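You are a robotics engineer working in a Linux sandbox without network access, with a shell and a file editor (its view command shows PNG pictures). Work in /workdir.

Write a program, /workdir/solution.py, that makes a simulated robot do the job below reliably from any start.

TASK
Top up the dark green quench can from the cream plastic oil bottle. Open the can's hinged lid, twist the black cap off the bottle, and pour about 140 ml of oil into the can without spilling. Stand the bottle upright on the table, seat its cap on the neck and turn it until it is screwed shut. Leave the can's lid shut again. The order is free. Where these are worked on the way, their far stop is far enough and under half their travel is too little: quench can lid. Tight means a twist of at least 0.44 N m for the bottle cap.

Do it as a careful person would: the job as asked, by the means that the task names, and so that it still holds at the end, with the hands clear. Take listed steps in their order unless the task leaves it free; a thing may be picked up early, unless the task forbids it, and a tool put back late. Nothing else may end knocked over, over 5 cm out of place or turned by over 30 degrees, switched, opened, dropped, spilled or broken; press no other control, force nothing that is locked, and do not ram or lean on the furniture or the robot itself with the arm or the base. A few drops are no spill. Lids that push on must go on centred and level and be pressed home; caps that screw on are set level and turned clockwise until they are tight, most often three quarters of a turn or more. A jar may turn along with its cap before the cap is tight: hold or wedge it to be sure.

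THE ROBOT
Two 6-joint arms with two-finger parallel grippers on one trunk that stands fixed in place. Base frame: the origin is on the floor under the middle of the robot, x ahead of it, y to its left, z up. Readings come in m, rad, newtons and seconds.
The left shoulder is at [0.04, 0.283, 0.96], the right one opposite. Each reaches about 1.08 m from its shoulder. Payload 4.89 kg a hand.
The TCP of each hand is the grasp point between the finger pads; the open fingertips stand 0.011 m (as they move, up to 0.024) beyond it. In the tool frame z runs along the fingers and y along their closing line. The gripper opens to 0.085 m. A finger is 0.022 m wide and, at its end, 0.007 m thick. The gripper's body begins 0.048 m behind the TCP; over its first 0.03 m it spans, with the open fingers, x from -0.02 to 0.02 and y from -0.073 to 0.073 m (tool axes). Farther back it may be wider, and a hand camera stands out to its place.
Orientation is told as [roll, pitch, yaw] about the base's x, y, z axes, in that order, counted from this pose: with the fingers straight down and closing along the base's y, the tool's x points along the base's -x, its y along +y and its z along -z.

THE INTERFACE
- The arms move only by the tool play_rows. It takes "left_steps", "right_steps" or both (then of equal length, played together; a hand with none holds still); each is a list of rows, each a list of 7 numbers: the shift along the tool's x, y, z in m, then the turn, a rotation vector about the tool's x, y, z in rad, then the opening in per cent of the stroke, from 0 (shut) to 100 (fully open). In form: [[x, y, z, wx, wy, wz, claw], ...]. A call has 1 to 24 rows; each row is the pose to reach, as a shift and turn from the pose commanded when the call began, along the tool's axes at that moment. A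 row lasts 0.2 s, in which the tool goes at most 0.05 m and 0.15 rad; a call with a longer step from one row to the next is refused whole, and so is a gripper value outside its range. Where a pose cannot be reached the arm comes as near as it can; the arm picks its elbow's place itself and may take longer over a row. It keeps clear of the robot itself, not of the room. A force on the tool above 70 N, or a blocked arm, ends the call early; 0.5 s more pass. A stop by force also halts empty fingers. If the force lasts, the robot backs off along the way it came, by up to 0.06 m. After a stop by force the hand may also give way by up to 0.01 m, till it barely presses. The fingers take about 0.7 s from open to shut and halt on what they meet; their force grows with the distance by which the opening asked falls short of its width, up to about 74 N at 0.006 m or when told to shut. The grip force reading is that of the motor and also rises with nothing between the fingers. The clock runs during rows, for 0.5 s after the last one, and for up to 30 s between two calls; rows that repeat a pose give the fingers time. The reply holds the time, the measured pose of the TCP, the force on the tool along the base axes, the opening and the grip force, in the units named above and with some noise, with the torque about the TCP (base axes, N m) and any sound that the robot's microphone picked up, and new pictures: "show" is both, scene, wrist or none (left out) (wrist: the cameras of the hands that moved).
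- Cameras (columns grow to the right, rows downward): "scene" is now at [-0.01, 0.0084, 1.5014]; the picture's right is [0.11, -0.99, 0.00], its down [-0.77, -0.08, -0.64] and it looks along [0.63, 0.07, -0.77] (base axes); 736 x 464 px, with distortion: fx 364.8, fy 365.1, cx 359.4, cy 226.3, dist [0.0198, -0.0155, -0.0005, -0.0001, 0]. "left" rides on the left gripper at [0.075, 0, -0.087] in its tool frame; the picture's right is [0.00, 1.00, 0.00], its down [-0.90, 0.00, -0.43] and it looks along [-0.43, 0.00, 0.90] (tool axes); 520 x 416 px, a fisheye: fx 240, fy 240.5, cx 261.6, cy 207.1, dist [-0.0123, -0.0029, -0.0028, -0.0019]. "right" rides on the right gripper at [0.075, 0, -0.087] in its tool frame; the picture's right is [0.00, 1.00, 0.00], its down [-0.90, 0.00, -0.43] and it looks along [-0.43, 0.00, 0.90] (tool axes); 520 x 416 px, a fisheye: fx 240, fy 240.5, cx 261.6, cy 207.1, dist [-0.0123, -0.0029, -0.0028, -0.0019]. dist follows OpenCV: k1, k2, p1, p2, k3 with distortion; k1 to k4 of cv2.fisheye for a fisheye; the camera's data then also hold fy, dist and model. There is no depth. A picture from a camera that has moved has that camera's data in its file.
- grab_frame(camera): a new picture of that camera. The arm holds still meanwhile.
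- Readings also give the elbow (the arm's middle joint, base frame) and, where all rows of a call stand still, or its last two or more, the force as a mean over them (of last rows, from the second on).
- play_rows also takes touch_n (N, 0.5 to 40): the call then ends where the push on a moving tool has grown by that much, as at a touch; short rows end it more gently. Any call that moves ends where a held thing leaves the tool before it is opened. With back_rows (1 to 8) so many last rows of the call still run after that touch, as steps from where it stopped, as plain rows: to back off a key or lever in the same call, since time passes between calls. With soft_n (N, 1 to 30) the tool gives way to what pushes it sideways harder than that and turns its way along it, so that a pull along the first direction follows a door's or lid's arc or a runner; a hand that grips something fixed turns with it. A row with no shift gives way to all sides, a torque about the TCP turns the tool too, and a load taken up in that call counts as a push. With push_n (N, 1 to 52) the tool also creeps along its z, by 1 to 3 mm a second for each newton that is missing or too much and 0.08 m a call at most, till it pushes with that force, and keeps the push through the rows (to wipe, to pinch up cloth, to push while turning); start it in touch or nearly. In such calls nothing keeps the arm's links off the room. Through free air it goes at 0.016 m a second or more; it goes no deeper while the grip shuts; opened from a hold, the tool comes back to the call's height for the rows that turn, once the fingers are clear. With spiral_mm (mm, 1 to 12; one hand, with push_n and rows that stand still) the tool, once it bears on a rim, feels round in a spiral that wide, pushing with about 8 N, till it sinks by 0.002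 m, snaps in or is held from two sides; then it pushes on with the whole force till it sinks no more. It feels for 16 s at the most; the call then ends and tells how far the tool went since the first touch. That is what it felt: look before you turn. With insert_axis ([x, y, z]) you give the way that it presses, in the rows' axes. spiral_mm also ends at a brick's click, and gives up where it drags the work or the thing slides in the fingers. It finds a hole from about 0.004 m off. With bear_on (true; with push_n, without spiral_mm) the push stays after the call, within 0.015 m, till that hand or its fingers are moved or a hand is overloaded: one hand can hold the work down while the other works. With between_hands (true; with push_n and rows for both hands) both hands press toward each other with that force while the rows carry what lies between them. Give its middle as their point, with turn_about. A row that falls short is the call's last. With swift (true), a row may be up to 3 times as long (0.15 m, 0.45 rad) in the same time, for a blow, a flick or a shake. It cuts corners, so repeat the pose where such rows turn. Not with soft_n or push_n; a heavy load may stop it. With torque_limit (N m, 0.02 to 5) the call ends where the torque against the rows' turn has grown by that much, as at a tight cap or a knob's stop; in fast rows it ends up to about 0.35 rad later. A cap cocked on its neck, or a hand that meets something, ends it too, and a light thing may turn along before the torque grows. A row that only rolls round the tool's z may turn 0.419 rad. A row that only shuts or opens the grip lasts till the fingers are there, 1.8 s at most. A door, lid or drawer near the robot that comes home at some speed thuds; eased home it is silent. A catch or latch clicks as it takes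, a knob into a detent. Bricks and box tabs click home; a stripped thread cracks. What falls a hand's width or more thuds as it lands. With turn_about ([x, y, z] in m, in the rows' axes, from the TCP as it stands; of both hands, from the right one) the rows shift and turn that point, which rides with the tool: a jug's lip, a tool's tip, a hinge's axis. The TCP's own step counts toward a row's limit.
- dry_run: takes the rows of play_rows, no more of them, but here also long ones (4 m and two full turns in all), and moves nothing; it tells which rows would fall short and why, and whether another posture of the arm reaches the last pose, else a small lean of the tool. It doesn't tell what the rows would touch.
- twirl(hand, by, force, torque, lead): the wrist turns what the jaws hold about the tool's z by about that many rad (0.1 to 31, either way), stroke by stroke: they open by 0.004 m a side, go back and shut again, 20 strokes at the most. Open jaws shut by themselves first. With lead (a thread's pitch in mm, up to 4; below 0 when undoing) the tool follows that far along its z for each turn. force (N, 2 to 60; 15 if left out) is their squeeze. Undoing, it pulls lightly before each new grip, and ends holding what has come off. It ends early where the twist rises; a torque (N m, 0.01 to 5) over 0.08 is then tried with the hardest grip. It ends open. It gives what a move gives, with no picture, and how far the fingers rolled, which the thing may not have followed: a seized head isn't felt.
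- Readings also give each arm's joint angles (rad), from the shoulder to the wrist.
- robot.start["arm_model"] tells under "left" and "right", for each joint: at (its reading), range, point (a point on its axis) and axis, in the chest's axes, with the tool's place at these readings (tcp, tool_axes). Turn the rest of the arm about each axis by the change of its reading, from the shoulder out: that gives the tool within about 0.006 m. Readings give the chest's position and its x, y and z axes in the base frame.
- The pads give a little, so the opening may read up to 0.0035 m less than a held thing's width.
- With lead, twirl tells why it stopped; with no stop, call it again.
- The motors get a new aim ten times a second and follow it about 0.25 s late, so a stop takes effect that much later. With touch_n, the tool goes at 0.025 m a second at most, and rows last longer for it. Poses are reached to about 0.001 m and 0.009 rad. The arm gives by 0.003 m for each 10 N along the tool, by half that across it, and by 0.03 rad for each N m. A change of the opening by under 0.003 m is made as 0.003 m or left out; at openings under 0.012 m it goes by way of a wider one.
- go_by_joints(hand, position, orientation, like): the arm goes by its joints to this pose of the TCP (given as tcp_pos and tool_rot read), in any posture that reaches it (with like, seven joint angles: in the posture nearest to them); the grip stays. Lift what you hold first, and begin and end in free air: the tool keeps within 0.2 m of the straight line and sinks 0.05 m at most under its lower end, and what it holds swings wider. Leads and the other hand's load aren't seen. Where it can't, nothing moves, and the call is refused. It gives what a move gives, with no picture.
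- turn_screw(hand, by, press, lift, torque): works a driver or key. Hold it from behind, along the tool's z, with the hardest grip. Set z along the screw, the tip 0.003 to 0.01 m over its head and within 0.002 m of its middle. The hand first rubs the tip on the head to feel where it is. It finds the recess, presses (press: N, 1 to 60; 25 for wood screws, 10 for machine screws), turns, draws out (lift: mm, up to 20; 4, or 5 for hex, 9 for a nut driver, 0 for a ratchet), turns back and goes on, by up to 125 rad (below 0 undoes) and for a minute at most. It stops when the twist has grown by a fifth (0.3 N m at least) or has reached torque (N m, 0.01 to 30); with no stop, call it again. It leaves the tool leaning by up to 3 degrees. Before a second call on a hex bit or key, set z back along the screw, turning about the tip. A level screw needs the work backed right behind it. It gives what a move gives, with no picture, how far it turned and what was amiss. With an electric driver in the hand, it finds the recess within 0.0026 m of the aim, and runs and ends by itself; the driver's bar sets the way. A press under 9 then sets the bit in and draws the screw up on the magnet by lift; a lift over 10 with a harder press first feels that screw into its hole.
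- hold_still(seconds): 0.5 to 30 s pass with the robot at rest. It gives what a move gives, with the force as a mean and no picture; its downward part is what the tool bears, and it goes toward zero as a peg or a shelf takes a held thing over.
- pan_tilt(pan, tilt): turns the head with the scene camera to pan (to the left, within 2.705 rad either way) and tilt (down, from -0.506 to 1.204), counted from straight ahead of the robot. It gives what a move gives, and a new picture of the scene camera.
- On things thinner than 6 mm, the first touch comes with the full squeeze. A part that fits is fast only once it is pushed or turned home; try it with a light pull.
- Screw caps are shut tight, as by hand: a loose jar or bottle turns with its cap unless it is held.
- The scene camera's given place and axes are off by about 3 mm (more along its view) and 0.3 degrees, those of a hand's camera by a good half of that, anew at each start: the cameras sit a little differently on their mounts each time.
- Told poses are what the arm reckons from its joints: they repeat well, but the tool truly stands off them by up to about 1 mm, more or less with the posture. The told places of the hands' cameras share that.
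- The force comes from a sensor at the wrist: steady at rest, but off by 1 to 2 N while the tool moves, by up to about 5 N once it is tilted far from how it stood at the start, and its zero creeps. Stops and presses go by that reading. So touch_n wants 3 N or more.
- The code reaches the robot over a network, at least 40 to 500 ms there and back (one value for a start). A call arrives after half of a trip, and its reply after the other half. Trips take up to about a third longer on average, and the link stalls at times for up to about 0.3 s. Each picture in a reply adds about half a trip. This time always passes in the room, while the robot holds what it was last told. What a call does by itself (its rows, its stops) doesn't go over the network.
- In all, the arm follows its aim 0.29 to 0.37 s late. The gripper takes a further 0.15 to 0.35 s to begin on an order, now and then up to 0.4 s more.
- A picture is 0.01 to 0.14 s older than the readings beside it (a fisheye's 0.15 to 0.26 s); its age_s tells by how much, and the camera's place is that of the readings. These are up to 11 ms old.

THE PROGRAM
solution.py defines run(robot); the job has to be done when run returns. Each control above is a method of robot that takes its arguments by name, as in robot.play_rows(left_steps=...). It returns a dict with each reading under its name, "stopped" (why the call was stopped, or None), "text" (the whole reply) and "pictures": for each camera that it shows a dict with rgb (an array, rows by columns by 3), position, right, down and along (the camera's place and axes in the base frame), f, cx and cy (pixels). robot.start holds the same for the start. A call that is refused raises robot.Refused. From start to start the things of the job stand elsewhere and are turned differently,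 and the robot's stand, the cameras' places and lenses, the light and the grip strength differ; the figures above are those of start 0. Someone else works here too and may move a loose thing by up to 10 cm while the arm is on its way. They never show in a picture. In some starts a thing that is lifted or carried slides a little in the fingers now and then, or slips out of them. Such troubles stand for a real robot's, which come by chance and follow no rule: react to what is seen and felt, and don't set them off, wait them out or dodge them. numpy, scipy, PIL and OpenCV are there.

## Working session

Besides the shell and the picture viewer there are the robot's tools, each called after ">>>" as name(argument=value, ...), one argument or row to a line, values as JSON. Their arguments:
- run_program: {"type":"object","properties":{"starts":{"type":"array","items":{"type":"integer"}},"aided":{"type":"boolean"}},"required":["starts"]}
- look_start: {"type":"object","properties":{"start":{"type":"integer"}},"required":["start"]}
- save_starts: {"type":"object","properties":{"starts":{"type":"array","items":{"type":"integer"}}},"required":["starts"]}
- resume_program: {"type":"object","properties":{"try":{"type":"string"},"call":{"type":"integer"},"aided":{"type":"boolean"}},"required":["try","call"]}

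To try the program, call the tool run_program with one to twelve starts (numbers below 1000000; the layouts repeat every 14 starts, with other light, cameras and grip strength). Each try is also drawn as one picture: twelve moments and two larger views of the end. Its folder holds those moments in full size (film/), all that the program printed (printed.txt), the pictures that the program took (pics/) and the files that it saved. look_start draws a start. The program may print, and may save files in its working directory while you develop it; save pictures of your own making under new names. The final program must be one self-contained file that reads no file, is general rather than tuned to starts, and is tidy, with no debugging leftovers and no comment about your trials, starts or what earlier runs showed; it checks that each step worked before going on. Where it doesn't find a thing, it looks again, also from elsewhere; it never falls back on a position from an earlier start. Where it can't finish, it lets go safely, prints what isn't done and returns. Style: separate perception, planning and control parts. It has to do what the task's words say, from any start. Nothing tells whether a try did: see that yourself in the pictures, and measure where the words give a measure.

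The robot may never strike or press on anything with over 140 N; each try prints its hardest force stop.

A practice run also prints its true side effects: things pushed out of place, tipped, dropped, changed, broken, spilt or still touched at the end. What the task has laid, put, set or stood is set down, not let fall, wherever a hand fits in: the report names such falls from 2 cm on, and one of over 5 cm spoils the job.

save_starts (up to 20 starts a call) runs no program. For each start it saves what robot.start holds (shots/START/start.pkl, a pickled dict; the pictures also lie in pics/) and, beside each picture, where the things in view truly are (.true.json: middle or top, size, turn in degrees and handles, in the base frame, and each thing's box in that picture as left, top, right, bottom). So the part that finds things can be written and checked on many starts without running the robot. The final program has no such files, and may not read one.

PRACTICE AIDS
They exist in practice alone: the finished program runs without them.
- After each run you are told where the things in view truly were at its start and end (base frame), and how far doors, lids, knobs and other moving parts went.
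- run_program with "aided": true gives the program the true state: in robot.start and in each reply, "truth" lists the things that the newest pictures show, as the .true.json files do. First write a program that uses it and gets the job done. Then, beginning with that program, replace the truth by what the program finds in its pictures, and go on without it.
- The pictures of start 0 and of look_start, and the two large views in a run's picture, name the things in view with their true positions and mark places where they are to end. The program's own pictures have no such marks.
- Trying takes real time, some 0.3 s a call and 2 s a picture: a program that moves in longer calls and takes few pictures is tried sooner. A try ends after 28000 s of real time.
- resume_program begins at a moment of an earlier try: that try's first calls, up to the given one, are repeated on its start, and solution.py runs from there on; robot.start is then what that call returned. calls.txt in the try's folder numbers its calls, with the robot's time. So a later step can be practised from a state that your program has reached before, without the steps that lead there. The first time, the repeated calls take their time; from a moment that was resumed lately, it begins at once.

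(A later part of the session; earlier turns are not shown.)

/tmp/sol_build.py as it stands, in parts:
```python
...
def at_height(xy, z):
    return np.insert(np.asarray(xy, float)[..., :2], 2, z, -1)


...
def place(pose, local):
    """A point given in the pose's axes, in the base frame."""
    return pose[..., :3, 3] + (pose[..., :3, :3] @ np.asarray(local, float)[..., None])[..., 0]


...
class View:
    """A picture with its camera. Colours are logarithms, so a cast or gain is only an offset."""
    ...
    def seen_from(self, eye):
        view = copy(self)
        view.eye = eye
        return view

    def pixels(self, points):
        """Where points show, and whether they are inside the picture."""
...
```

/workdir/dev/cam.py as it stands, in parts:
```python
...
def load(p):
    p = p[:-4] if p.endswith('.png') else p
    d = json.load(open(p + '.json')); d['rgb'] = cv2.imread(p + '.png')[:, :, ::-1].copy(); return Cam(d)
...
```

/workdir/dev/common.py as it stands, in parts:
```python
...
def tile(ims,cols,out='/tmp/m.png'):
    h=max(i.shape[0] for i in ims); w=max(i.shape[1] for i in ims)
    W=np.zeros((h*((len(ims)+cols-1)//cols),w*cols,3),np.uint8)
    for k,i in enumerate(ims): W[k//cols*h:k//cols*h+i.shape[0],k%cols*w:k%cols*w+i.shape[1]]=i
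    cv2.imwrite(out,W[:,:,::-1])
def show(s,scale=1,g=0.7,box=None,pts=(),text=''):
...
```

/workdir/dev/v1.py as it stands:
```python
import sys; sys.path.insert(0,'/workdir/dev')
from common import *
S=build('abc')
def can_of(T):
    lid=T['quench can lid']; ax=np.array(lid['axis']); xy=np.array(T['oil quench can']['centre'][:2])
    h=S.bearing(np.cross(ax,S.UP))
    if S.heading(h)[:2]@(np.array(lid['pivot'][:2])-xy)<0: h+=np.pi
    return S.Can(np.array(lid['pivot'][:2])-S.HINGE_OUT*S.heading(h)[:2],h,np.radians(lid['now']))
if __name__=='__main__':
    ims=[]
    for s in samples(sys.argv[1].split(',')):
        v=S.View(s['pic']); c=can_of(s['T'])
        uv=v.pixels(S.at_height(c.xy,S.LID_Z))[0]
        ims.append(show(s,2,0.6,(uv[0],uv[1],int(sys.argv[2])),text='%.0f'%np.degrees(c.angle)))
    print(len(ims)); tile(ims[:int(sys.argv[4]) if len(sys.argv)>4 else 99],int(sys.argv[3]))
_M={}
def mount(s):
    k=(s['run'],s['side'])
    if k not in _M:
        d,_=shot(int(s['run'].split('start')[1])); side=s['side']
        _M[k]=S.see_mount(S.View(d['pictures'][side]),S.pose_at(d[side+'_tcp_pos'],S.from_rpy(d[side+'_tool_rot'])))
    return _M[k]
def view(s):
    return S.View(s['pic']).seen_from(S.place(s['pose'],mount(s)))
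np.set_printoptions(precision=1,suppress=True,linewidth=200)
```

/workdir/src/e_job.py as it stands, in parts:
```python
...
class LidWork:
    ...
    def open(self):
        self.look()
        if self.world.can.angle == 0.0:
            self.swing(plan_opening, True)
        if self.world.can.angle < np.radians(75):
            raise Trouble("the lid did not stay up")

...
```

>>> run_program(
  starts=[10,11],
  aided=true,
)

```text
start 10: the program ran to its end; ended at 737 s after 338 calls; force stops 0; side effects: none; picture: runs/015_start10/film.png
truly, at the start (base frame, m): quench can lid middle [0.877, -0.239, 0.976], turned to -0.0 degrees (shut 0.0, open 105.0); quenching oil bottle middle [0.536, -0.051, 0.889], turned -10.0 degrees; oil quench can middle [0.875, -0.238, 0.88], turned 74.0 degrees; welding table top [0.723, 0.01, 0.79], turned -90.0 degrees; bottle cap middle [0.536, -0.051, 0.983], turned -10.0 degrees
truly, at the end (base frame, m): quench can lid middle [0.877, -0.238, 0.976], turned to -0.0 degrees (shut 0.0, open 105.0); quenching oil bottle middle [0.538, -0.041, 0.889], turned -5.0 degrees; oil quench can middle [0.875, -0.238, 0.88], turned 74.0 degrees; welding table top [0.723, 0.01, 0.79], turned -90.0 degrees
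truly, parts that move: quench can lid turns from 0 (shut) to 105 (open) degrees: -0 at the start, -0 to 105 on the way, -0 at the end
.1 -2.7] pitch -0.0 err [ 1.7 -0.   0.6]
   #255 534s see_oil_depth 15.03
   #255 534s plan_tilt_step ml 133 step 0.18
   #255 534s see_held_bottle grip [ 0.1  0.2 -3.3] pitch 0.7 err [ 0.2 -0.5  0.1]
   #256 536s see_oil_depth 14.77
   #256 536s plan_tilt_step ml 133 step 0.18
   #256 536s see_held_bottle grip [ 0.1  0.1 -3.2] pitch 0.7 err [ 0.1 -0.   0.6]
   #257 538s see_oil_depth 14.69
   #257 538s plan_tilt_step ml 133 step 0.18
   #257 538s see_held_bottle grip [ 0.1  0.1 -3.2] pitch 0.7 err [ 0.1 -1.1  0.6]
   #258 540s see_oil_depth 12.46
   #258 540s plan_tilt_step NONE
   #262 547s see_held_bottle grip [-1.5  0.1 -6. ] pitch -2.0 err [ 0.5 -0.2  0.1]
   #262 547s see_oil_depth 13.52
   #265 550s see_held_bottle grip [-1.6 -0.2 -6.1] pitch -1.7 err [ 0.9 -0.1  0.2]
   #265 550s see_oil_depth 13.45
   #268 554s see_held_bottle grip [-1.7  0.  -6.1] pitch -1.6 err [ 0.5 -0.6  0.3]
   #268 554s see_oil_depth 14.07
   #270 561s == screw the cap shut
   #274 571s see_held_bottle grip [ -6.    0.3 -14.8] pitch 0.4 err [-4.6 -5.1 -0.2]
   #277 581s [play_rows] ["stopped in row 8 (right hand): the force on the tool changed by as much as was asked; the commanded pose now lies on the row's line, as far along as the tool got"]
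   #284 592s see_held_bottle grip [-0.6  0.   6.5] pitch 3.2 err [-4.7 -4.5 -0.7]
   #287 597s see_bottle_top [-0.6 -0.4] cap in hand [ 1.   0.5 11.4] tilt 1
   #290 603s see_bottle_top [-1.   0.1] cap in hand [-0.6  0.4 11.4] tilt 0
   #298 623s [play_rows] ["stopped in row 11 (left hand): the force on the tool changed by as much as was asked; the commanded pose now lies on the row's line, as far along as the tool got"]
   #300 624s see_cap_gap 11.6 cap [ -2.   0. 107.]
   #301 630s [play_rows] ['the left tool went since the first touch: [0.0021, 0.0002, -0.0092]', 'stopped in row 2 (left hand): it sank and bears again, or is held from two sides; the commanded pose is now the measured one']
   #303 631s see_cap_gap 6.8 cap [ 1.  0. 98.]
   #304 651s [twirl] ['fingers rolled: 4.381', 'strokes: 3', 'stopped: the twist at the wrist rose to the torque asked for']
   #310 659s see_cap_gap 1.6 cap [ 0.  0. 95.]
   #310 659s == leave the bottle standing
   #316 672s see_standing_bottle [0.4 0.1]
   #316 672s == shut the lid
   #322 689s see_can ('[ 0.5 -2.9]', 'hinge -2.9 angle 103.9 true 105.0')
   #336 729s see_can ('[ 1.5 -0.9]', 'hinge -0.0 angle 0.0 true -0.0')
   #336 729s == draw the hands clear
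Poured about 137 ml. The job is done.

start 11: the program ran to its end; ended at 474 s after 248 calls; force stops 0; side effects: none; picture: runs/015_start11/film.png
truly, at the start (base frame, m): quench can lid middle [0.835, -0.259, 0.976], turned to -0.0 degrees (shut 0.0, open 105.0); quenching oil bottle middle [0.724, 0.148, 0.889], turned 157.0 degrees; oil quench can middle [0.837, -0.259, 0.88], turned -94.0 degrees; welding table top [0.823, -0.04, 0.79], turned -90.0 degrees; bottle cap middle [0.724, 0.148, 0.983], turned 157.0 degrees
truly, at the end (base frame, m): quench can lid middle [0.835, -0.259, 0.976], turned to -0.0 degrees (shut 0.0, open 105.0); quenching oil bottle middle [0.73, 0.143, 0.889], turned 145.0 degrees; oil quench can middle [0.837, -0.259, 0.88], turned -93.0 degrees; welding table top [0.823, -0.04, 0.79], turned -90.0 degrees
truly, parts that move: quench can lid turns from 0 (shut) to 105 (open) degrees: -0 at the start, -0 to 94.8 on the way, -0 at the end
76
   #150 278s plan_tilt_step NONE
   #154 284s see_held_bottle grip [ 0.4 -0.4  0.7] pitch -1.3 err [0.6 0.8 0.3]
   #154 284s see_oil_depth 13.29
   #157 287s see_held_bottle grip [ 0.5 -0.3  0.7] pitch -1.3 err [0.6 1.  1. ]
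   #157 287s see_oil_depth 14.04
   #160 290s see_held_bottle grip [ 0.4 -0.2  0.6] pitch -1.2 err [ 0.1 -0.1  0.5]
   #160 290s see_oil_depth 13.81
Trouble while trying to pour the oil: only 138 ml are in the can.
   #164 297s see_held_bottle grip [ 0.5 -0.3  1. ] pitch -1.5 err [0.3 0.9 0.2]
   #168 301s see_held_bottle grip [ 0.6 -0.2  1. ] pitch -1.4 err [-0.2  1.2  0.9]
   #172 308s see_held_bottle grip [ 0.4 -0.4  0.7] pitch -1.3 err [0.6 0.7 0.7]
   #172 308s see_oil_depth 13.82
   #175 311s see_held_bottle grip [ 0.3 -0.4  0.6] pitch -1.1 err [0.1 1.2 1.1]
   #175 311s see_oil_depth 13.77
   #178 314s see_held_bottle grip [ 0.4 -0.2  0.7] pitch -1.2 err [0.  0.2 0.6]
   #178 314s see_oil_depth 14.11
   #180 320s == screw the cap shut
   #184 326s see_held_bottle grip [ 0.7 -0.1  1.4] pitch -2.3 err [0.7 0.8 1.3]
   #187 335s [play_rows] ["stopped in row 10 (right hand): the force on the tool changed by as much as was asked; the commanded pose now lies on the row's line, as far along as the tool got"]
   #194 344s see_held_bottle grip [ 1.  -0.1 -1.6] pitch -1.5 err [0.9 1.3 0.7]
   #198 350s see_bottle_top [0.4 0.9] cap in hand [-0.1  0.4 14.9] tilt 1
   #201 355s see_bottle_top [-0.1  0.5] cap in hand [-0.4 -0.2 14.8] tilt 1
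   #209 372s [play_rows] ["stopped in row 9 (left hand): the force on the tool changed by as much as was asked; the commanded pose now lies on the row's line, as far along as the tool got"]
   #211 373s see_cap_gap 14.6 cap [  0.   2. 107.]
   #212 380s [play_rows] ['the left tool went since the first touch: [-0.0003, -0.0017, -0.0092]', 'stopped in row 2 (left hand): it sank and bears again, or is held from two sides; the commanded pose is now the measured one']
   #214 381s see_cap_gap 4.2 cap [ 0.  0. 98.]
   #215 401s [twirl] ['fingers rolled: 4.311', 'strokes: 3', 'stopped: the twist at the wrist rose to the torque asked for']
   #221 408s see_cap_gap 2.0 cap [ 0.  0. 95.]
   #221 408s == leave the bottle standing
   #227 418s see_standing_bottle [-0.6  1.4]
   #227 418s == shut the lid
   #234 434s see_can ('[1.9 1.4]', 'hinge -0.5 angle 94.4 true 94.8')
   #247 468s see_can ('[0.1 0.4]', 'hinge -0.2 angle 0.0 true -0.0')
   #247 468s == draw the hands clear
Poured about 138 ml. The job is done.
```

```bash
cd /workdir; cat runs/015_start10/printed.txt | cut -c1-170 | grep -v "plan_tilt\|^$" | head -230
```

```text
   #0 0s == find the can and the bottle
   #4 7s spot_can [-8.7 -0.9] at [ 866.  -239.4]
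   #4 7s spot_bottle [-6.9  1.7] at [529.1 -49.3]
   #4 7s == open the lid
   #8 17s see_can ('[ 1.1 -0.1]', 'hinge -0.2 angle 0.0 true -0.0')
   #24 62s see_can ('[ 0.1 -3.1]', 'hinge -3.0 angle 103.8 true 105.0')
   #24 62s == take the cap off
   #28 72s spot_bottle [-6.9  1.7] at [529.1 -49.3]
   #33 83s see_standing_bottle [0.6 0.5]
   #36 87s see_standing_bottle [0.8 0.2]
   #41 95s see_held_bottle grip [ 0.1 -0.5  0.5] pitch -0.5 err [ 1.   0.2 -0.1]
   #44 102s see_bottle_top [ 0.1 -0.7] cap in hand [74.8 -0.6 70.6] tilt 0
   #47 108s see_bottle_top [ 0.  -0.4] cap in hand [76.1 -0.2 70.4] tilt 0
   #56 151s [twirl] ['fingers rolled: -5.76', 'strokes: 3', 'stopped: it has come off its thread and is still held']
   #60 156s see_cap_gap 15.6 cap [  0.   0. 148.]
   #60 156s == pour the oil
   #65 168s see_held_bottle grip [-19.3   0.   -1.2] pitch 0.3 err [ 0.3 -0.9  0.6]
The bottle has slid in the fingers; gripping it anew.
   #67 170s see_held_bottle grip [-19.3  -0.2  -1.3] pitch 0.4 err [ 0.1 -0.8  0.6]
   #69 177s [play_rows] ["stopped in row 20 (right hand): the force on the tool changed by as much as was asked; the commanded pose now lies on the row's line, as far alo
   #76 188s see_held_bottle grip [0.4 0.2 1. ] pitch -1.4 err [ 1.5 -0.6  0.1]
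   #79 192s see_held_bottle grip [0.4 0.3 1.1] pitch -1.8 err [ 0.8 -0.2  0.1]
   #83 203s see_held_bottle grip [-2.8  0.2 -0. ] pitch -2.6 err [ 0.4 -1.   0.9]
   #87 211s see_held_bottle grip [-2.8  0.   0.5] pitch -2.0 err [ 0.4 -0.   0.2]
   #87 211s see_oil_depth 31.45
   #90 215s see_held_bottle grip [-2.8 -0.1  0.5] pitch -1.8 err [ 0.7 -0.5  1. ]
   #90 215s see_oil_depth 30.95
   #93 219s see_held_bottle grip [-2.9 -0.1  0.5] pitch -1.6 err [1.  0.  0.1]
   #93 219s see_oil_depth 31.66
   #95 222s see_oil_depth 32.37
   #95 222s see_held_bottle grip [-2.9 -0.   0.5] pitch -1.6 err [ 1.  -0.   0.1]
   #96 225s see_oil_depth 32.06
   #96 225s see_held_bottle grip [-2.9  0.1  0.7] pitch -1.7 err [ 1.3 -0.6  0.5]
   #97 227s see_oil_depth 32.60
   #97 227s see_held_bottle grip [-3.  -0.1  0.4] pitch -1.4 err [ 0.2 -0.1 -0.2]
   #98 229s see_oil_depth 31.91
   #98 229s see_held_bottle grip [-3.  -0.2  0.4] pitch -1.3 err [ 0.3 -0.1  0.4]
   #99 231s see_oil_depth 31.59
   #99 231s see_held_bottle grip [-3.   0.1  0.3] pitch -1.2 err [ 0.7 -0.3  0.5]
   #100 234s see_oil_depth 31.58
   #100 234s see_held_bottle grip [-3.   0.3  0.6] pitch -1.5 err [ 1.3 -0.4  0.8]
   #101 236s see_oil_depth 32.50
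   #101 236s see_held_bottle grip [-3.   0.   0.5] pitch -1.5 err [ 1.5 -0.5  0.6]
   #102 238s see_oil_depth 32.30
   #102 238s see_held_bottle grip [-3.   0.1  0.2] pitch -1.2 err [ 0.3 -1.1  0.4]
   #103 241s see_oil_depth 32.32
   #103 241s see_held_bottle grip [-3.1  0.2  0.3] pitch -1.3 err [ 0.7 -0.2  0.4]
   #104 243s see_oil_depth 32.25
   #104 243s see_held_bottle grip [-3.1  0.1  0.2] pitch -1.3 err [ 0.8 -1.2  0.2]
   #105 246s see_oil_depth 31.32
   #105 246s see_held_bottle grip [-3.   0.   0.2] pitch -1.1 err [ 1.2 -0.6  0.8]
   #106 248s see_oil_depth 26.64
   #106 248s see_held_bottle grip [-3.2  0.1  0. ] pitch -1.2 err [ 1.1 -0.6  0.5]
   #107 250s see_oil_depth 22.41
   #107 250s see_held_bottle grip [-3.1  0.3  0.1] pitch -1.1 err [ 0.4 -0.7  0.5]
   #108 252s see_oil_depth 20.13
   #108 252s see_held_bottle grip [-3.2  0.2 -0.1] pitch -1.0 err [ 0.3 -0.9  0.5]
   #109 254s see_oil_depth 18.19
   #109 254s see_held_bottle grip [-3.2  0.2  0.1] pitch -1.2 err [ 0.4 -0.8  0.4]
   #110 256s see_oil_depth 17.24
   #110 256s see_held_bottle grip [-3.2  0.2 -0.2] pitch -0.8 err [ 0.1 -0.9  0.5]
   #111 259s see_oil_depth 16.30
   #111 259s see_held_bottle grip [-3.1  0.2  0.1] pitch -1.2 err [ 0.5 -0.7  0.8]
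   #112 261s see_oil_depth 15.28
   #112 261s see_held_bottle grip [-3.3  0.2  0.3] pitch -1.8 err [ 0.8 -0.8  0.9]
   #113 263s see_oil_depth 14.63
   #113 263s see_held_bottle grip [-3.1  0.2  0.3] pitch -1.4 err [ 0.8 -0.6  0.9]
   #114 265s see_oil_depth 14.11
   #114 265s see_held_bottle grip [-3.1  0.2  0.1] pitch -1.1 err [ 0.6 -0.7  0.9]
   #115 268s see_oil_depth 13.77
   #115 268s see_held_bottle grip [-3.1  0.2  0.1] pitch -1.3 err [ 1.2 -0.3  1. ]
   #116 270s see_oil_depth 12.83
   #120 276s see_held_bottle grip [-2.9  0.1  0.5] pitch -2.0 err [ 0.7 -0.   0.7]
   #120 276s see_oil_depth 14.14
   #123 280s see_held_bottle grip [-2.7 -0.1  0.6] pitch -1.9 err [ 0.6 -0.5  0.1]
   #123 280s see_oil_depth 14.50
   #126 284s see_held_bottle grip [-2.9 -0.   0.5] pitch -1.5 err [ 1.3 -0.9  0.8]
   #126 284s see_oil_depth 14.53
   #128 288s see_oil_depth 15.43
   #128 288s see_held_bottle grip [-3.1  0.1 -0.1] pitch -1.0 err [ 0.3 -0.9  0.2]
   #129 291s see_oil_depth 15.31
   #129 291s see_held_bottle grip [-3.2  0.  -0.3] pitch -0.9 err [ 0.4 -1.   0.6]
   #130 293s see_oil_depth 15.60
   #130 293s see_held_bottle grip [-3.3  0.1 -0.2] pitch -1.0 err [ 0.5 -1.   0.6]
   #131 295s see_oil_depth 15.52
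   #131 295s see_held_bottle grip [-3.1  0.2  0.1] pitch -1.1 err [ 0.7 -0.9  0.3]
   #132 297s see_oil_depth 15.52
   #132 297s see_held_bottle grip [-3.2  0.1 -0. ] pitch -1.2 err [ 0.1 -0.8  1. ]
   #133 299s see_oil_depth 15.37
   #133 299s see_held_bottle grip [-3.3  0.2 -0.2] pitch -1.0 err [ 0.1 -1.   0.7]
   #134 302s see_oil_depth 15.66
   #134 302s see_held_bottle grip [-3.2  0.2 -0.2] pitch -0.9 err [ 0.1 -1.1  0.4]
   #135 303s see_oil_depth 15.57
   #135 303s see_held_bottle grip [-3.2  0.1 -0.1] pitch -1.0 err [ 0.2 -1.2  0.9]
   #136 306s see_oil_depth 15.44
   #136 306s see_held_bottle grip [-3.2  0.1 -0. ] pitch -1.1 err [ 0.3 -1.2  0.7]
   #137 308s see_oil_depth 15.45
   #137 308s see_held_bottle grip [-3.1  0.1 -0. ] pitch -0.9 err [ 0.2 -1.1  0.7]
   #138 310s see_oil_depth 15.71
   #138 310s see_held_bottle grip [-3.1  0.2  0.2] pitch -1.1 err [ 0.9 -0.8  1. ]
   #139 312s see_oil_depth 15.37
   #139 312s see_held_bottle grip [-3.2  0.2 -0.3] pitch -0.9 err [ 0.5 -1.2  1. ]
   #140 314s see_oil_depth 13.23
   #144 321s see_held_bottle grip [-2.9  0.1  0.4] pitch -1.9 err [ 1.2 -0.2  0.6]
   #144 321s see_oil_depth 14.07
   #147 324s see_held_bottle grip [-2.7  0.   0.6] pitch -1.9 err [ 0.6 -0.2  0.9]
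   #147 324s see_oil_depth 14.48
   #150 328s see_held_bottle grip [-3.   0.1  0.2] pitch -1.3 err [ 0.5 -1.1  0.2]
   #150 328s see_oil_depth 14.08
   #152 333s see_oil_depth 14.69
   #152 333s see_held_bottle grip [-3.1  0.2  0.1] pitch -1.1 err [ 0.6 -0.6  0.2]
   #153 335s see_oil_depth 15.04
   #153 335s see_held_bottle grip [-3.1  0.2 -0.2] pitch -0.9 err [ 0.5 -0.5  0.8]
   #154 337s see_oil_depth 14.82
   #154 337s see_held_bottle grip [-3.   0.2  0. ] pitch -1.1 err [ 0.7 -0.4  0.7]
   #155 339s see_oil_depth 15.04
   #155 339s see_held_bottle grip [-3.1  0.2 -0.1] pitch -1.1 err [ 0.7 -0.6  0.7]
   #156 341s see_oil_depth 14.98
   #156 341s see_held_bottle grip [-3.1  0.1 -0. ] pitch -1.1 err [ 0.2 -1.3  0.6]
   #157 343s see_oil_depth 14.73
   #157 343s see_held_bottle grip [-3.1  0.2 -0.2] pitch -1.0 err [ 0.1 -1.4  0.5]
   #158 345s see_oil_depth 14.72
   #158 345s see_held_bottle grip [-3.1  0.1 -0. ] pitch -1.1 err [ 0.3 -1.3  0.1]
   #159 347s see_oil_depth 14.88
   #159 347s see_held_bottle grip [-3.2  0.3  0.1] pitch -1.3 err [ 0.6 -1.4  0.8]
   #160 350s see_oil_depth 15.03
   #160 350s see_held_bottle grip [-3.   0.3  0.3] pitch -1.3 err [ 0.7 -0.9  0.6]
   #161 352s see_oil_depth 15.12
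   #161 352s see_held_bottle grip [-3.   0.3  0.3] pitch -1.2 err [ 0.7 -1.   0.6]
   #162 354s see_oil_depth 14.63
   #162 354s see_held_bottle grip [-3.1  0.3 -0. ] pitch -1.0 err [ 0.8 -1.   0.2]
   #163 356s see_oil_depth 14.89
   #163 356s see_held_bottle grip [-3.1  0.3 -0. ] pitch -1.0 err [ 0.8 -1.   0.2]
   #164 358s see_oil_depth 15.12
   #164 358s see_held_bottle grip [-3.1  0.3  0.1] pitch -1.1 err [ 1.  -0.8  1.1]
   #165 360s see_oil_depth 14.82
   #165 360s see_held_bottle grip [-3.1  0.2 -0.2] pitch -1.1 err [-0.1 -1.1  0.6]
   #166 363s see_oil_depth 15.14
   #166 363s see_held_bottle grip [-3.1  0.3 -0. ] pitch -1.0 err [ 0.2 -1.1  1. ]
   #167 365s see_oil_depth 14.63
   #167 365s see_held_bottle grip [-3.1  0.3 -0.1] pitch -0.9 err [ 0.2 -1.   0.6]
   #168 367s see_oil_depth 12.80
   #172 374s see_held_bottle grip [-2.8 -0.1  0.6] pitch -2.1 err [ 1.1 -0.2  0.5]
   #172 374s see_oil_depth 13.39
   #175 377s see_held_bottle grip [-2.9  0.1  0.3] pitch -1.7 err [ 1.  -0.6  0.9]
   #175 377s see_oil_depth 13.89
   #178 381s see_held_bottle grip [-2.9 -0.1  0.4] pitch -1.5 err [ 1.1 -0.6 -0.1]
   #178 381s see_oil_depth 13.55
Trouble while trying to pour the oil: only 137 ml are in the can.
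   #182 389s see_held_bottle grip [-8.   0.3 -3.2] pitch -3.9 err [ 0.3 -0.7  1.2]
   #185 393s see_held_bottle grip [-7.9  0.4 -3.1] pitch -3.9 err [ 0.4 -0.7  1.3]
   #189 402s see_held_bottle grip [-11.9   0.2  -4.7] pitch -4.0 err [ 0.3 -1.4  1.4]
Trouble while trying to pour the oil: the bottle has slid in the fingers.
   #193 409s see_held_bottle grip [-17.9   0.2 -15.4] pitch 0.5 err [-7.  -6.1 -0.7]
The bottle has slid in the fingers; gripping it anew.
   #197 420s see_held_bottle grip [-17.4   0.4 -15. ] pitch -0.4 err [-5.6 -6.5 -0.9]
   #200 431s [play_rows] ["stopped in row 10 (right hand): the force on the tool changed by as much as was asked; the commanded pose now lies on the row's line, as far al
   #207 442s see_held_bottle grip [ 0.8  0.1 19.2] pitch -0.2 err [ 1.  -0.5  0.3]
   #210 446s see_held_bottle grip [ 1.   0.2 19.9] pitch -2.2 err [0.8 0.1 0.3]
The bottle has slid in the fingers; gripping it anew.
   #212 449s see_held_bottle grip [ 1.   0.  20.1] pitch -2.3 err [0.9 0.3 0.3]
   #215 460s [play_rows] ["stopped in row 10 (right hand): the force on the tool changed by as much as was asked; the commanded pose now lies on the row's line, as far al
   #222 470s see_held_bottle grip [ 0.3  0.3 -3. ] pitch -1.2 err [ 0.8 -0.5  0.2]
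   #225 475s see_held_bottle grip [ 0.3  0.1 -2.8] pitch -1.7 err [1.4 0.  0.1]
   #229 485s see_held_bottle grip [ 0.2  0.  -2.7] pitch -1.1 err [ 0.7 -0.2  0.2]
   #233 493s see_held_bottle grip [ 0.4 -0.2 -2.3] pitch -0.8 err [1.6 0.3 0. ]
   #233 493s see_oil_depth 14.13
   #236 497s see_held_bottle grip [ 0.4 -0.1 -2.1] pitch -0.6 err [ 1.  -0.1  0.2]
   #236 497s see_oil_depth 14.02
   #239 501s see_held_bottle grip [ 0.2 -0.1 -2.6] pitch -0.2 err [ 1.4 -0.8  0.3]
   #239 501s see_oil_depth 13.65
   #241 506s see_oil_depth 14.42
   #241 506s see_held_bottle grip [ 0.  -0.  -3.1] pitch 0.3 err [ 0.7 -1.6  0.2]
   #242 508s see_oil_depth 14.38
   #242 508s see_held_bottle grip [ 0.1  0.1 -3.2] pitch 0.7 err [ 0.5 -1.6  0.3]
   #243 510s see_oil_depth 14.78
   #243 510s see_held_bottle grip [ 0.2  0.  -3.2] pitch 0.7 err [ 0.6 -1.1  0.6]
   #244 512s see_oil_depth 14.48
   #244 512s see_held_bottle grip [ 0.2 -0.  -3.3] pitch 0.8 err [ 0.7 -1.2  0. ]
   #245 514s see_oil_depth 14.72
   #245 514s see_held_bottle grip [ 0.2  0.  -2.9] pitch 0.5 err [ 0.9 -1.   0.1]
   #246 516s see_oil_depth 14.49
   #246 516s see_held_bottle grip [ 0.2 -0.1 -3.1] pitch 0.7 err [ 0.8 -1.   0.6]
   #247 518s see_oil_depth 14.65
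   #247 518s see_held_bottle grip [ 0.1 -0.  -2.9] pitch 0.4 err [ 1.  -1.   0.6]
   #248 520s see_oil_depth 14.96
   #248 520s see_held_bottle grip [ 0.  0. -3.] pitch 0.2 err [ 1.2 -0.2  0.9]
   #249 522s see_oil_depth 14.93
   #249 522s see_held_bottle grip [ 0.2  0.1 -3.2] pitch 0.7 err [ 1.  -0.2  0.8]
   #250 524s see_oil_depth 15.06
   #250 524s see_held_bottle grip [ 0.1  0.  -2.9] pitch 0.4 err [ 1.2 -0.1  0.9]
   #251 526s see_oil_depth 14.66
   #251 526s see_held_bottle grip [ 0.1  0.1 -3. ] pitch 0.4 err [ 1.4 -0.   0.6]
   #252 528s see_oil_depth 15.09
   #252 528s see_held_bottle grip [ 0.1  0.  -3.1] pitch 0.6 err [ 1.3 -0.2  0.5]
   #253 530s see_oil_depth 14.62
   #253 530s see_held_bottle grip [-0. -0. -3.] pitch 0.4 err [ 1.4 -0.3  0.5]
   #254 532s see_oil_depth 14.38
   #254 532s see_held_bottle grip [-0.1  0.1 -2.7] pitch -0.0 err [ 1.7 -0.   0.6]
   #255 534s see_oil_depth 15.03
   #255 534s see_held_bottle grip [ 0.1  0.2 -3.3] pitch 0.7 err [ 0.2 -0.5  0.1]
   #256 536s see_oil_depth 14.77
   #256 536s see_held_bottle grip [ 0.1  0.1 -3.2] pitch 0.7 err [ 0.1 -0.   0.6]
   #257 538s see_oil_depth 14.69
   #257 538s see_held_bottle grip [ 0.1  0.1 -3.2] pitch 0.7 err [ 0.1 -1.1  0.6]
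   #258 540s see_oil_depth 12.46
   #262 547s see_held_bottle grip [-1.5  0.1 -6. ] pitch -2.0 err [ 0.5 -0.2  0.1]
   #262 547s see_oil_depth 13.52
   #265 550s see_held_bottle grip [-1.6 -0.2 -6.1] pitch -1.7 err [ 0.9 -0.1  0.2]
   #265 550s see_oil_depth 13.45
   #268 554s see_held_bottle grip [-1.7  0.  -6.1] pitch -1.6 err [ 0.5 -0.6  0.3]
   #268 554s see_oil_depth 14.07
   #270 561s == screw the cap shut
   #274 571s see_held_bottle grip [ -6.    0.3 -14.8] pitch 0.4 err [-4.6 -5.1 -0.2]
   #277 581s [play_rows] ["stopped in row 8 (right hand): the force on the tool changed by as much as was asked; the commanded pose now lies on the row's line, as far alo
   #284 592s see_held_bottle grip [-0.6  0.   6.5] pitch 3.2 err [-4.7 -4.5 -0.7]
   #287 597s see_bottle_top [-0.6 -0.4] cap in hand [ 1.   0.5 11.4] tilt 1
   #290 603s see_bottle_top [-1.   0.1] cap in hand [-0.6  0.4 11.4] tilt 0
   #298 623s [play_rows] ["stopped in row 11 (left hand): the force on the tool changed by as much as was asked; the commanded pose now lies on the row's line, as far alo
   #300 624s see_cap_gap 11.6 cap [ -2.   0. 107.]
   #301 630s [play_rows] ['the left tool went since the first touch: [0.0021, 0.0002, -0.0092]', 'stopped in row 2 (left hand): it sank and bears again, or is held from t
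   #303 631s see_cap_gap 6.8 cap [ 1.  0. 98.]
   #304 651s [twirl] ['fingers rolled: 4.381', 'strokes: 3', 'stopped: the twist at the wrist rose to the torque asked for']
   #310 659s see_cap_gap 1.6 cap [ 0.  0. 95.]
   #310 659s == leave the bottle standing
   #316 672s see_standing_bottle [0.4 0.1]
   #316 672s == shut the lid
   #322 689s see_can ('[ 0.5 -2.9]', 'hinge -2.9 angle 103.9 true 105.0')
   #336 729s see_can ('[ 1.5 -0.9]', 'hinge -0.0 angle 0.0 true -0.0')
   #336 729s == draw the hands clear
```

```bash
cd /workdir; cat runs/015_start11/printed.txt | cut -c1-150 | awk '/== pour/{p=1} {if(!p || $0 !~ /see_held/) print}' | head -150
```

```text
   #0 0s == find the can and the bottle
   #4 6s spot_can [16.3 -2.4] at [ 853.4 -261.8]
   #4 6s spot_bottle [ 8.8 -0.6] at [732.8 147.4]
   #4 6s == open the lid
   #7 13s see_can ('[0.2 1.3]', 'hinge -0.3 angle 0.0 true -0.0')
   #22 48s see_can ('[1.3 1.6]', 'hinge -0.5 angle 94.5 true 94.8')
   #22 48s == take the cap off
   #26 57s spot_bottle [10.8 -0.6] at [734.8 147.4]
   #31 67s see_standing_bottle [-0.4  1.1]
   #34 70s see_standing_bottle [-0.4  0.6]
   #39 77s see_held_bottle grip [ 0.5 -0.3  0.4] pitch 0.1 err [-0.2  0.5  0.5]
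   #42 83s see_bottle_top [0.2 0.7] cap in hand [74.  -0.2 69.9] tilt 0
   #45 88s see_bottle_top [0.1 0. ] cap in hand [75.3 -0.7 71. ] tilt 0
   #54 128s [twirl] ['fingers rolled: -5.76', 'strokes: 3', 'stopped: it has come off its thread and is still held']
   #58 132s see_cap_gap 15.6 cap [ -1.   1. 148.]
   #58 132s == pour the oil
   #71 156s see_oil_depth 31.78
   #74 159s see_oil_depth 32.31
   #77 162s see_oil_depth 31.88
   #79 165s see_oil_depth 31.60
   #79 165s plan_tilt_step ml 2 step 2.50
   #80 167s see_oil_depth 31.88
   #80 167s plan_tilt_step ml 2 step 2.50
   #81 169s see_oil_depth 31.94
   #81 169s plan_tilt_step ml 2 step 2.50
   #82 170s see_oil_depth 31.83
   #82 170s plan_tilt_step ml 2 step 2.50
   #83 172s see_oil_depth 32.48
   #83 172s plan_tilt_step ml 2 step 2.50
   #84 174s see_oil_depth 31.81
   #84 174s plan_tilt_step ml 2 step 2.50
   #85 176s see_oil_depth 31.88
   #85 176s plan_tilt_step ml 2 step 2.50
   #86 178s see_oil_depth 32.02
   #86 178s plan_tilt_step ml 2 step 2.50
   #87 180s see_oil_depth 32.26
   #87 180s plan_tilt_step ml 2 step 2.50
   #88 182s see_oil_depth 32.07
   #88 182s plan_tilt_step ml 2 step 2.50
   #89 184s see_oil_depth 31.70
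   #89 184s plan_tilt_step ml 2 step 2.50
   #90 185s see_oil_depth 30.71
   #90 185s plan_tilt_step ml 9 step 1.50
   #91 187s see_oil_depth 28.35
   #91 187s plan_tilt_step ml 27 step 1.50
   #92 189s see_oil_depth 26.09
   #92 189s plan_tilt_step ml 44 step 1.12
   #93 190s see_oil_depth 22.03
   #93 190s plan_tilt_step ml 75 step 0.00
   #94 192s see_oil_depth 19.40
   #94 192s plan_tilt_step ml 95 step 0.00
   #95 194s see_oil_depth 17.88
   #95 194s plan_tilt_step ml 107 step 0.00
   #96 195s see_oil_depth 17.18
   #96 195s plan_tilt_step ml 112 step 0.03
   #97 197s see_oil_depth 16.46
   #97 197s plan_tilt_step ml 118 step 0.19
   #98 199s see_oil_depth 15.43
   #98 199s plan_tilt_step ml 126 step 0.00
   #99 201s see_oil_depth 15.45
   #99 201s plan_tilt_step ml 126 step 0.09
   #100 203s see_oil_depth 15.27
   #100 203s plan_tilt_step ml 127 step 0.30
   #101 204s see_oil_depth 14.91
   #101 204s plan_tilt_step ml 130 step 0.15
   #102 206s see_oil_depth 14.10
   #102 206s plan_tilt_step NONE
   #106 212s see_oil_depth 14.37
   #109 214s see_oil_depth 15.46
   #112 217s see_oil_depth 15.31
   #114 221s see_oil_depth 15.90
   #114 221s plan_tilt_step ml 126 step 0.36
   #115 223s see_oil_depth 16.10
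   #115 223s plan_tilt_step ml 126 step 0.36
   #116 225s see_oil_depth 16.02
   #116 225s plan_tilt_step ml 126 step 0.36
   #117 227s see_oil_depth 16.02
   #117 227s plan_tilt_step ml 126 step 0.36
   #118 228s see_oil_depth 15.52
   #118 228s plan_tilt_step ml 126 step 0.36
   #119 230s see_oil_depth 15.88
   #119 230s plan_tilt_step ml 126 step 0.36
   #120 232s see_oil_depth 16.17
   #120 232s plan_tilt_step ml 126 step 0.36
   #121 233s see_oil_depth 15.60
   #121 233s plan_tilt_step ml 126 step 0.36
   #122 235s see_oil_depth 15.53
   #122 235s plan_tilt_step ml 126 step 0.36
   #123 237s see_oil_depth 13.95
   #123 237s plan_tilt_step NONE
   #127 242s see_oil_depth 14.43
   #130 245s see_oil_depth 15.00
   #133 248s see_oil_depth 14.56
   #135 252s see_oil_depth 15.43
   #135 252s plan_tilt_step ml 132 step 0.20
   #136 254s see_oil_depth 15.44
   #136 254s plan_tilt_step ml 132 step 0.20
   #137 256s see_oil_depth 15.23
   #137 256s plan_tilt_step ml 132 step 0.20
   #138 257s see_oil_depth 15.02
   #138 257s plan_tilt_step ml 132 step 0.20
   #139 259s see_oil_depth 15.82
   #139 259s plan_tilt_step ml 132 step 0.20
   #140 261s see_oil_depth 15.26
   #140 261s plan_tilt_step ml 132 step 0.20
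   #141 263s see_oil_depth 15.32
   #141 263s plan_tilt_step ml 132 step 0.20
   #142 264s see_oil_depth 15.30
   #142 264s plan_tilt_step ml 132 step 0.20
   #143 266s see_oil_depth 15.52
   #143 266s plan_tilt_step ml 132 step 0.20
   #144 268s see_oil_depth 15.15
   #144 268s plan_tilt_step ml 132 step 0.20
   #145 270s see_oil_depth 15.46
   #145 270s plan_tilt_step ml 132 step 0.20
   #146 272s see_oil_depth 15.32
   #146 272s plan_tilt_step ml 132 step 0.20
   #147 273s see_oil_depth 15.18
   #147 273s plan_tilt_step ml 132 step 0.20
   #148 275s see_oil_depth 15.19
   #148 275s plan_tilt_step ml 132 step 0.20
   #149 276s see_oil_depth 14.96
   #149 276s plan_tilt_step ml 132 step 0.20
   #150 278s see_oil_depth 12.76
   #150 278s plan_tilt_step NONE
   #154 284s see_oil_depth 13.29
   #157 287s see_oil_depth 14.04
   #160 290s see_oil_depth 13.81
Trouble while trying to pour the oil: only 138 ml are in the can.
   #172 308s see_oil_depth 13.82
   #175 311s see_oil_depth 13.77
   #178 314s see_oil_depth 14.11
   #180 320s == screw the cap shut
   #187 335s [play_rows] ["stopped in row 10 (right hand): the force on the tool changed by as much as was asked; the commanded pose now lies on the r
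   #198 350s see_bottle_top [0.4 0.9] cap in hand [-0.1  0.4 14.9] tilt 1
   #201 355s see_bottle_top [-0.1  0.5] cap in hand [-0.4 -0.2 14.8] tilt 1
   #209 372s [play_rows] ["stopped in row 9 (left hand): the force on the tool changed by as much as was asked; the commanded pose now lies on the row
   #211 373s see_cap_gap 14.6 cap [  0.   2. 107.]
   #212 380s [play_rows] ['the left tool went since the first touch: [-0.0003, -0.0017, -0.0092]', 'stopped in row 2 (left hand): it sank and bears ag
   #214 381s see_cap_gap 4.2 cap [ 0.  0. 98.]
   #215 401s [twirl] ['fingers rolled: 4.311', 'strokes: 3', 'stopped: the twist at the wrist rose to the torque asked for']
   #221 408s see_cap_gap 2.0 cap [ 0.  0. 95.]
   #221 408s == leave the bottle standing
   #227 418s see_standing_bottle [-0.6  1.4]
   #227 418s == shut the lid
   #234 434s see_can ('[1.9 1.4]', 'hinge -0.5 angle 94.4 true 94.8')
   #247 468s see_can ('[0.1 0.4]', 'hinge -0.2 angle 0.0 true -0.0')
   #247 468s == draw the hands clear
Poured about 138 ml. The job is done.
```

```bash
cd /workdir; cat >> dev/common.py <<'E'

def spied(run):
    out=pickle.load(open(glob.glob(f'/workdir/runs/{run}/spy.pkl')[0],'rb'))
    for i,s in enumerate(out): s['run']=glob.glob(f'/workdir/runs/{run}')[0].split('/')[-1]; s['i']=s['call']
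    return out
def sview(S,s):
    v=S.View(s['pic']); return v if s.get('mount') is None else v.seen_from(S.place(s['pose'],s['mount']))
E
cat > /tmp/s.py <<'E'
import sys; sys.path.insert(0,'/workdir/dev')
from common import *
from v1 import S, can_of
ims=[]
for run,calls in (('015_start10',(113,116,139,140)),('015_start11',(101,102,149,150))):
  for s in spied(run):
    if s['call'] in calls:
        v=sview(S,s); c=can_of(s['T']); uv=v.pixels(S.at_height(c.xy,S.RIM_Z))[0]
        ims.append(show(s,2.2,0.55,(uv[0],uv[1],105)))
tile(ims,4)
E
python /tmp/s.py
```

```text
(no output)
```

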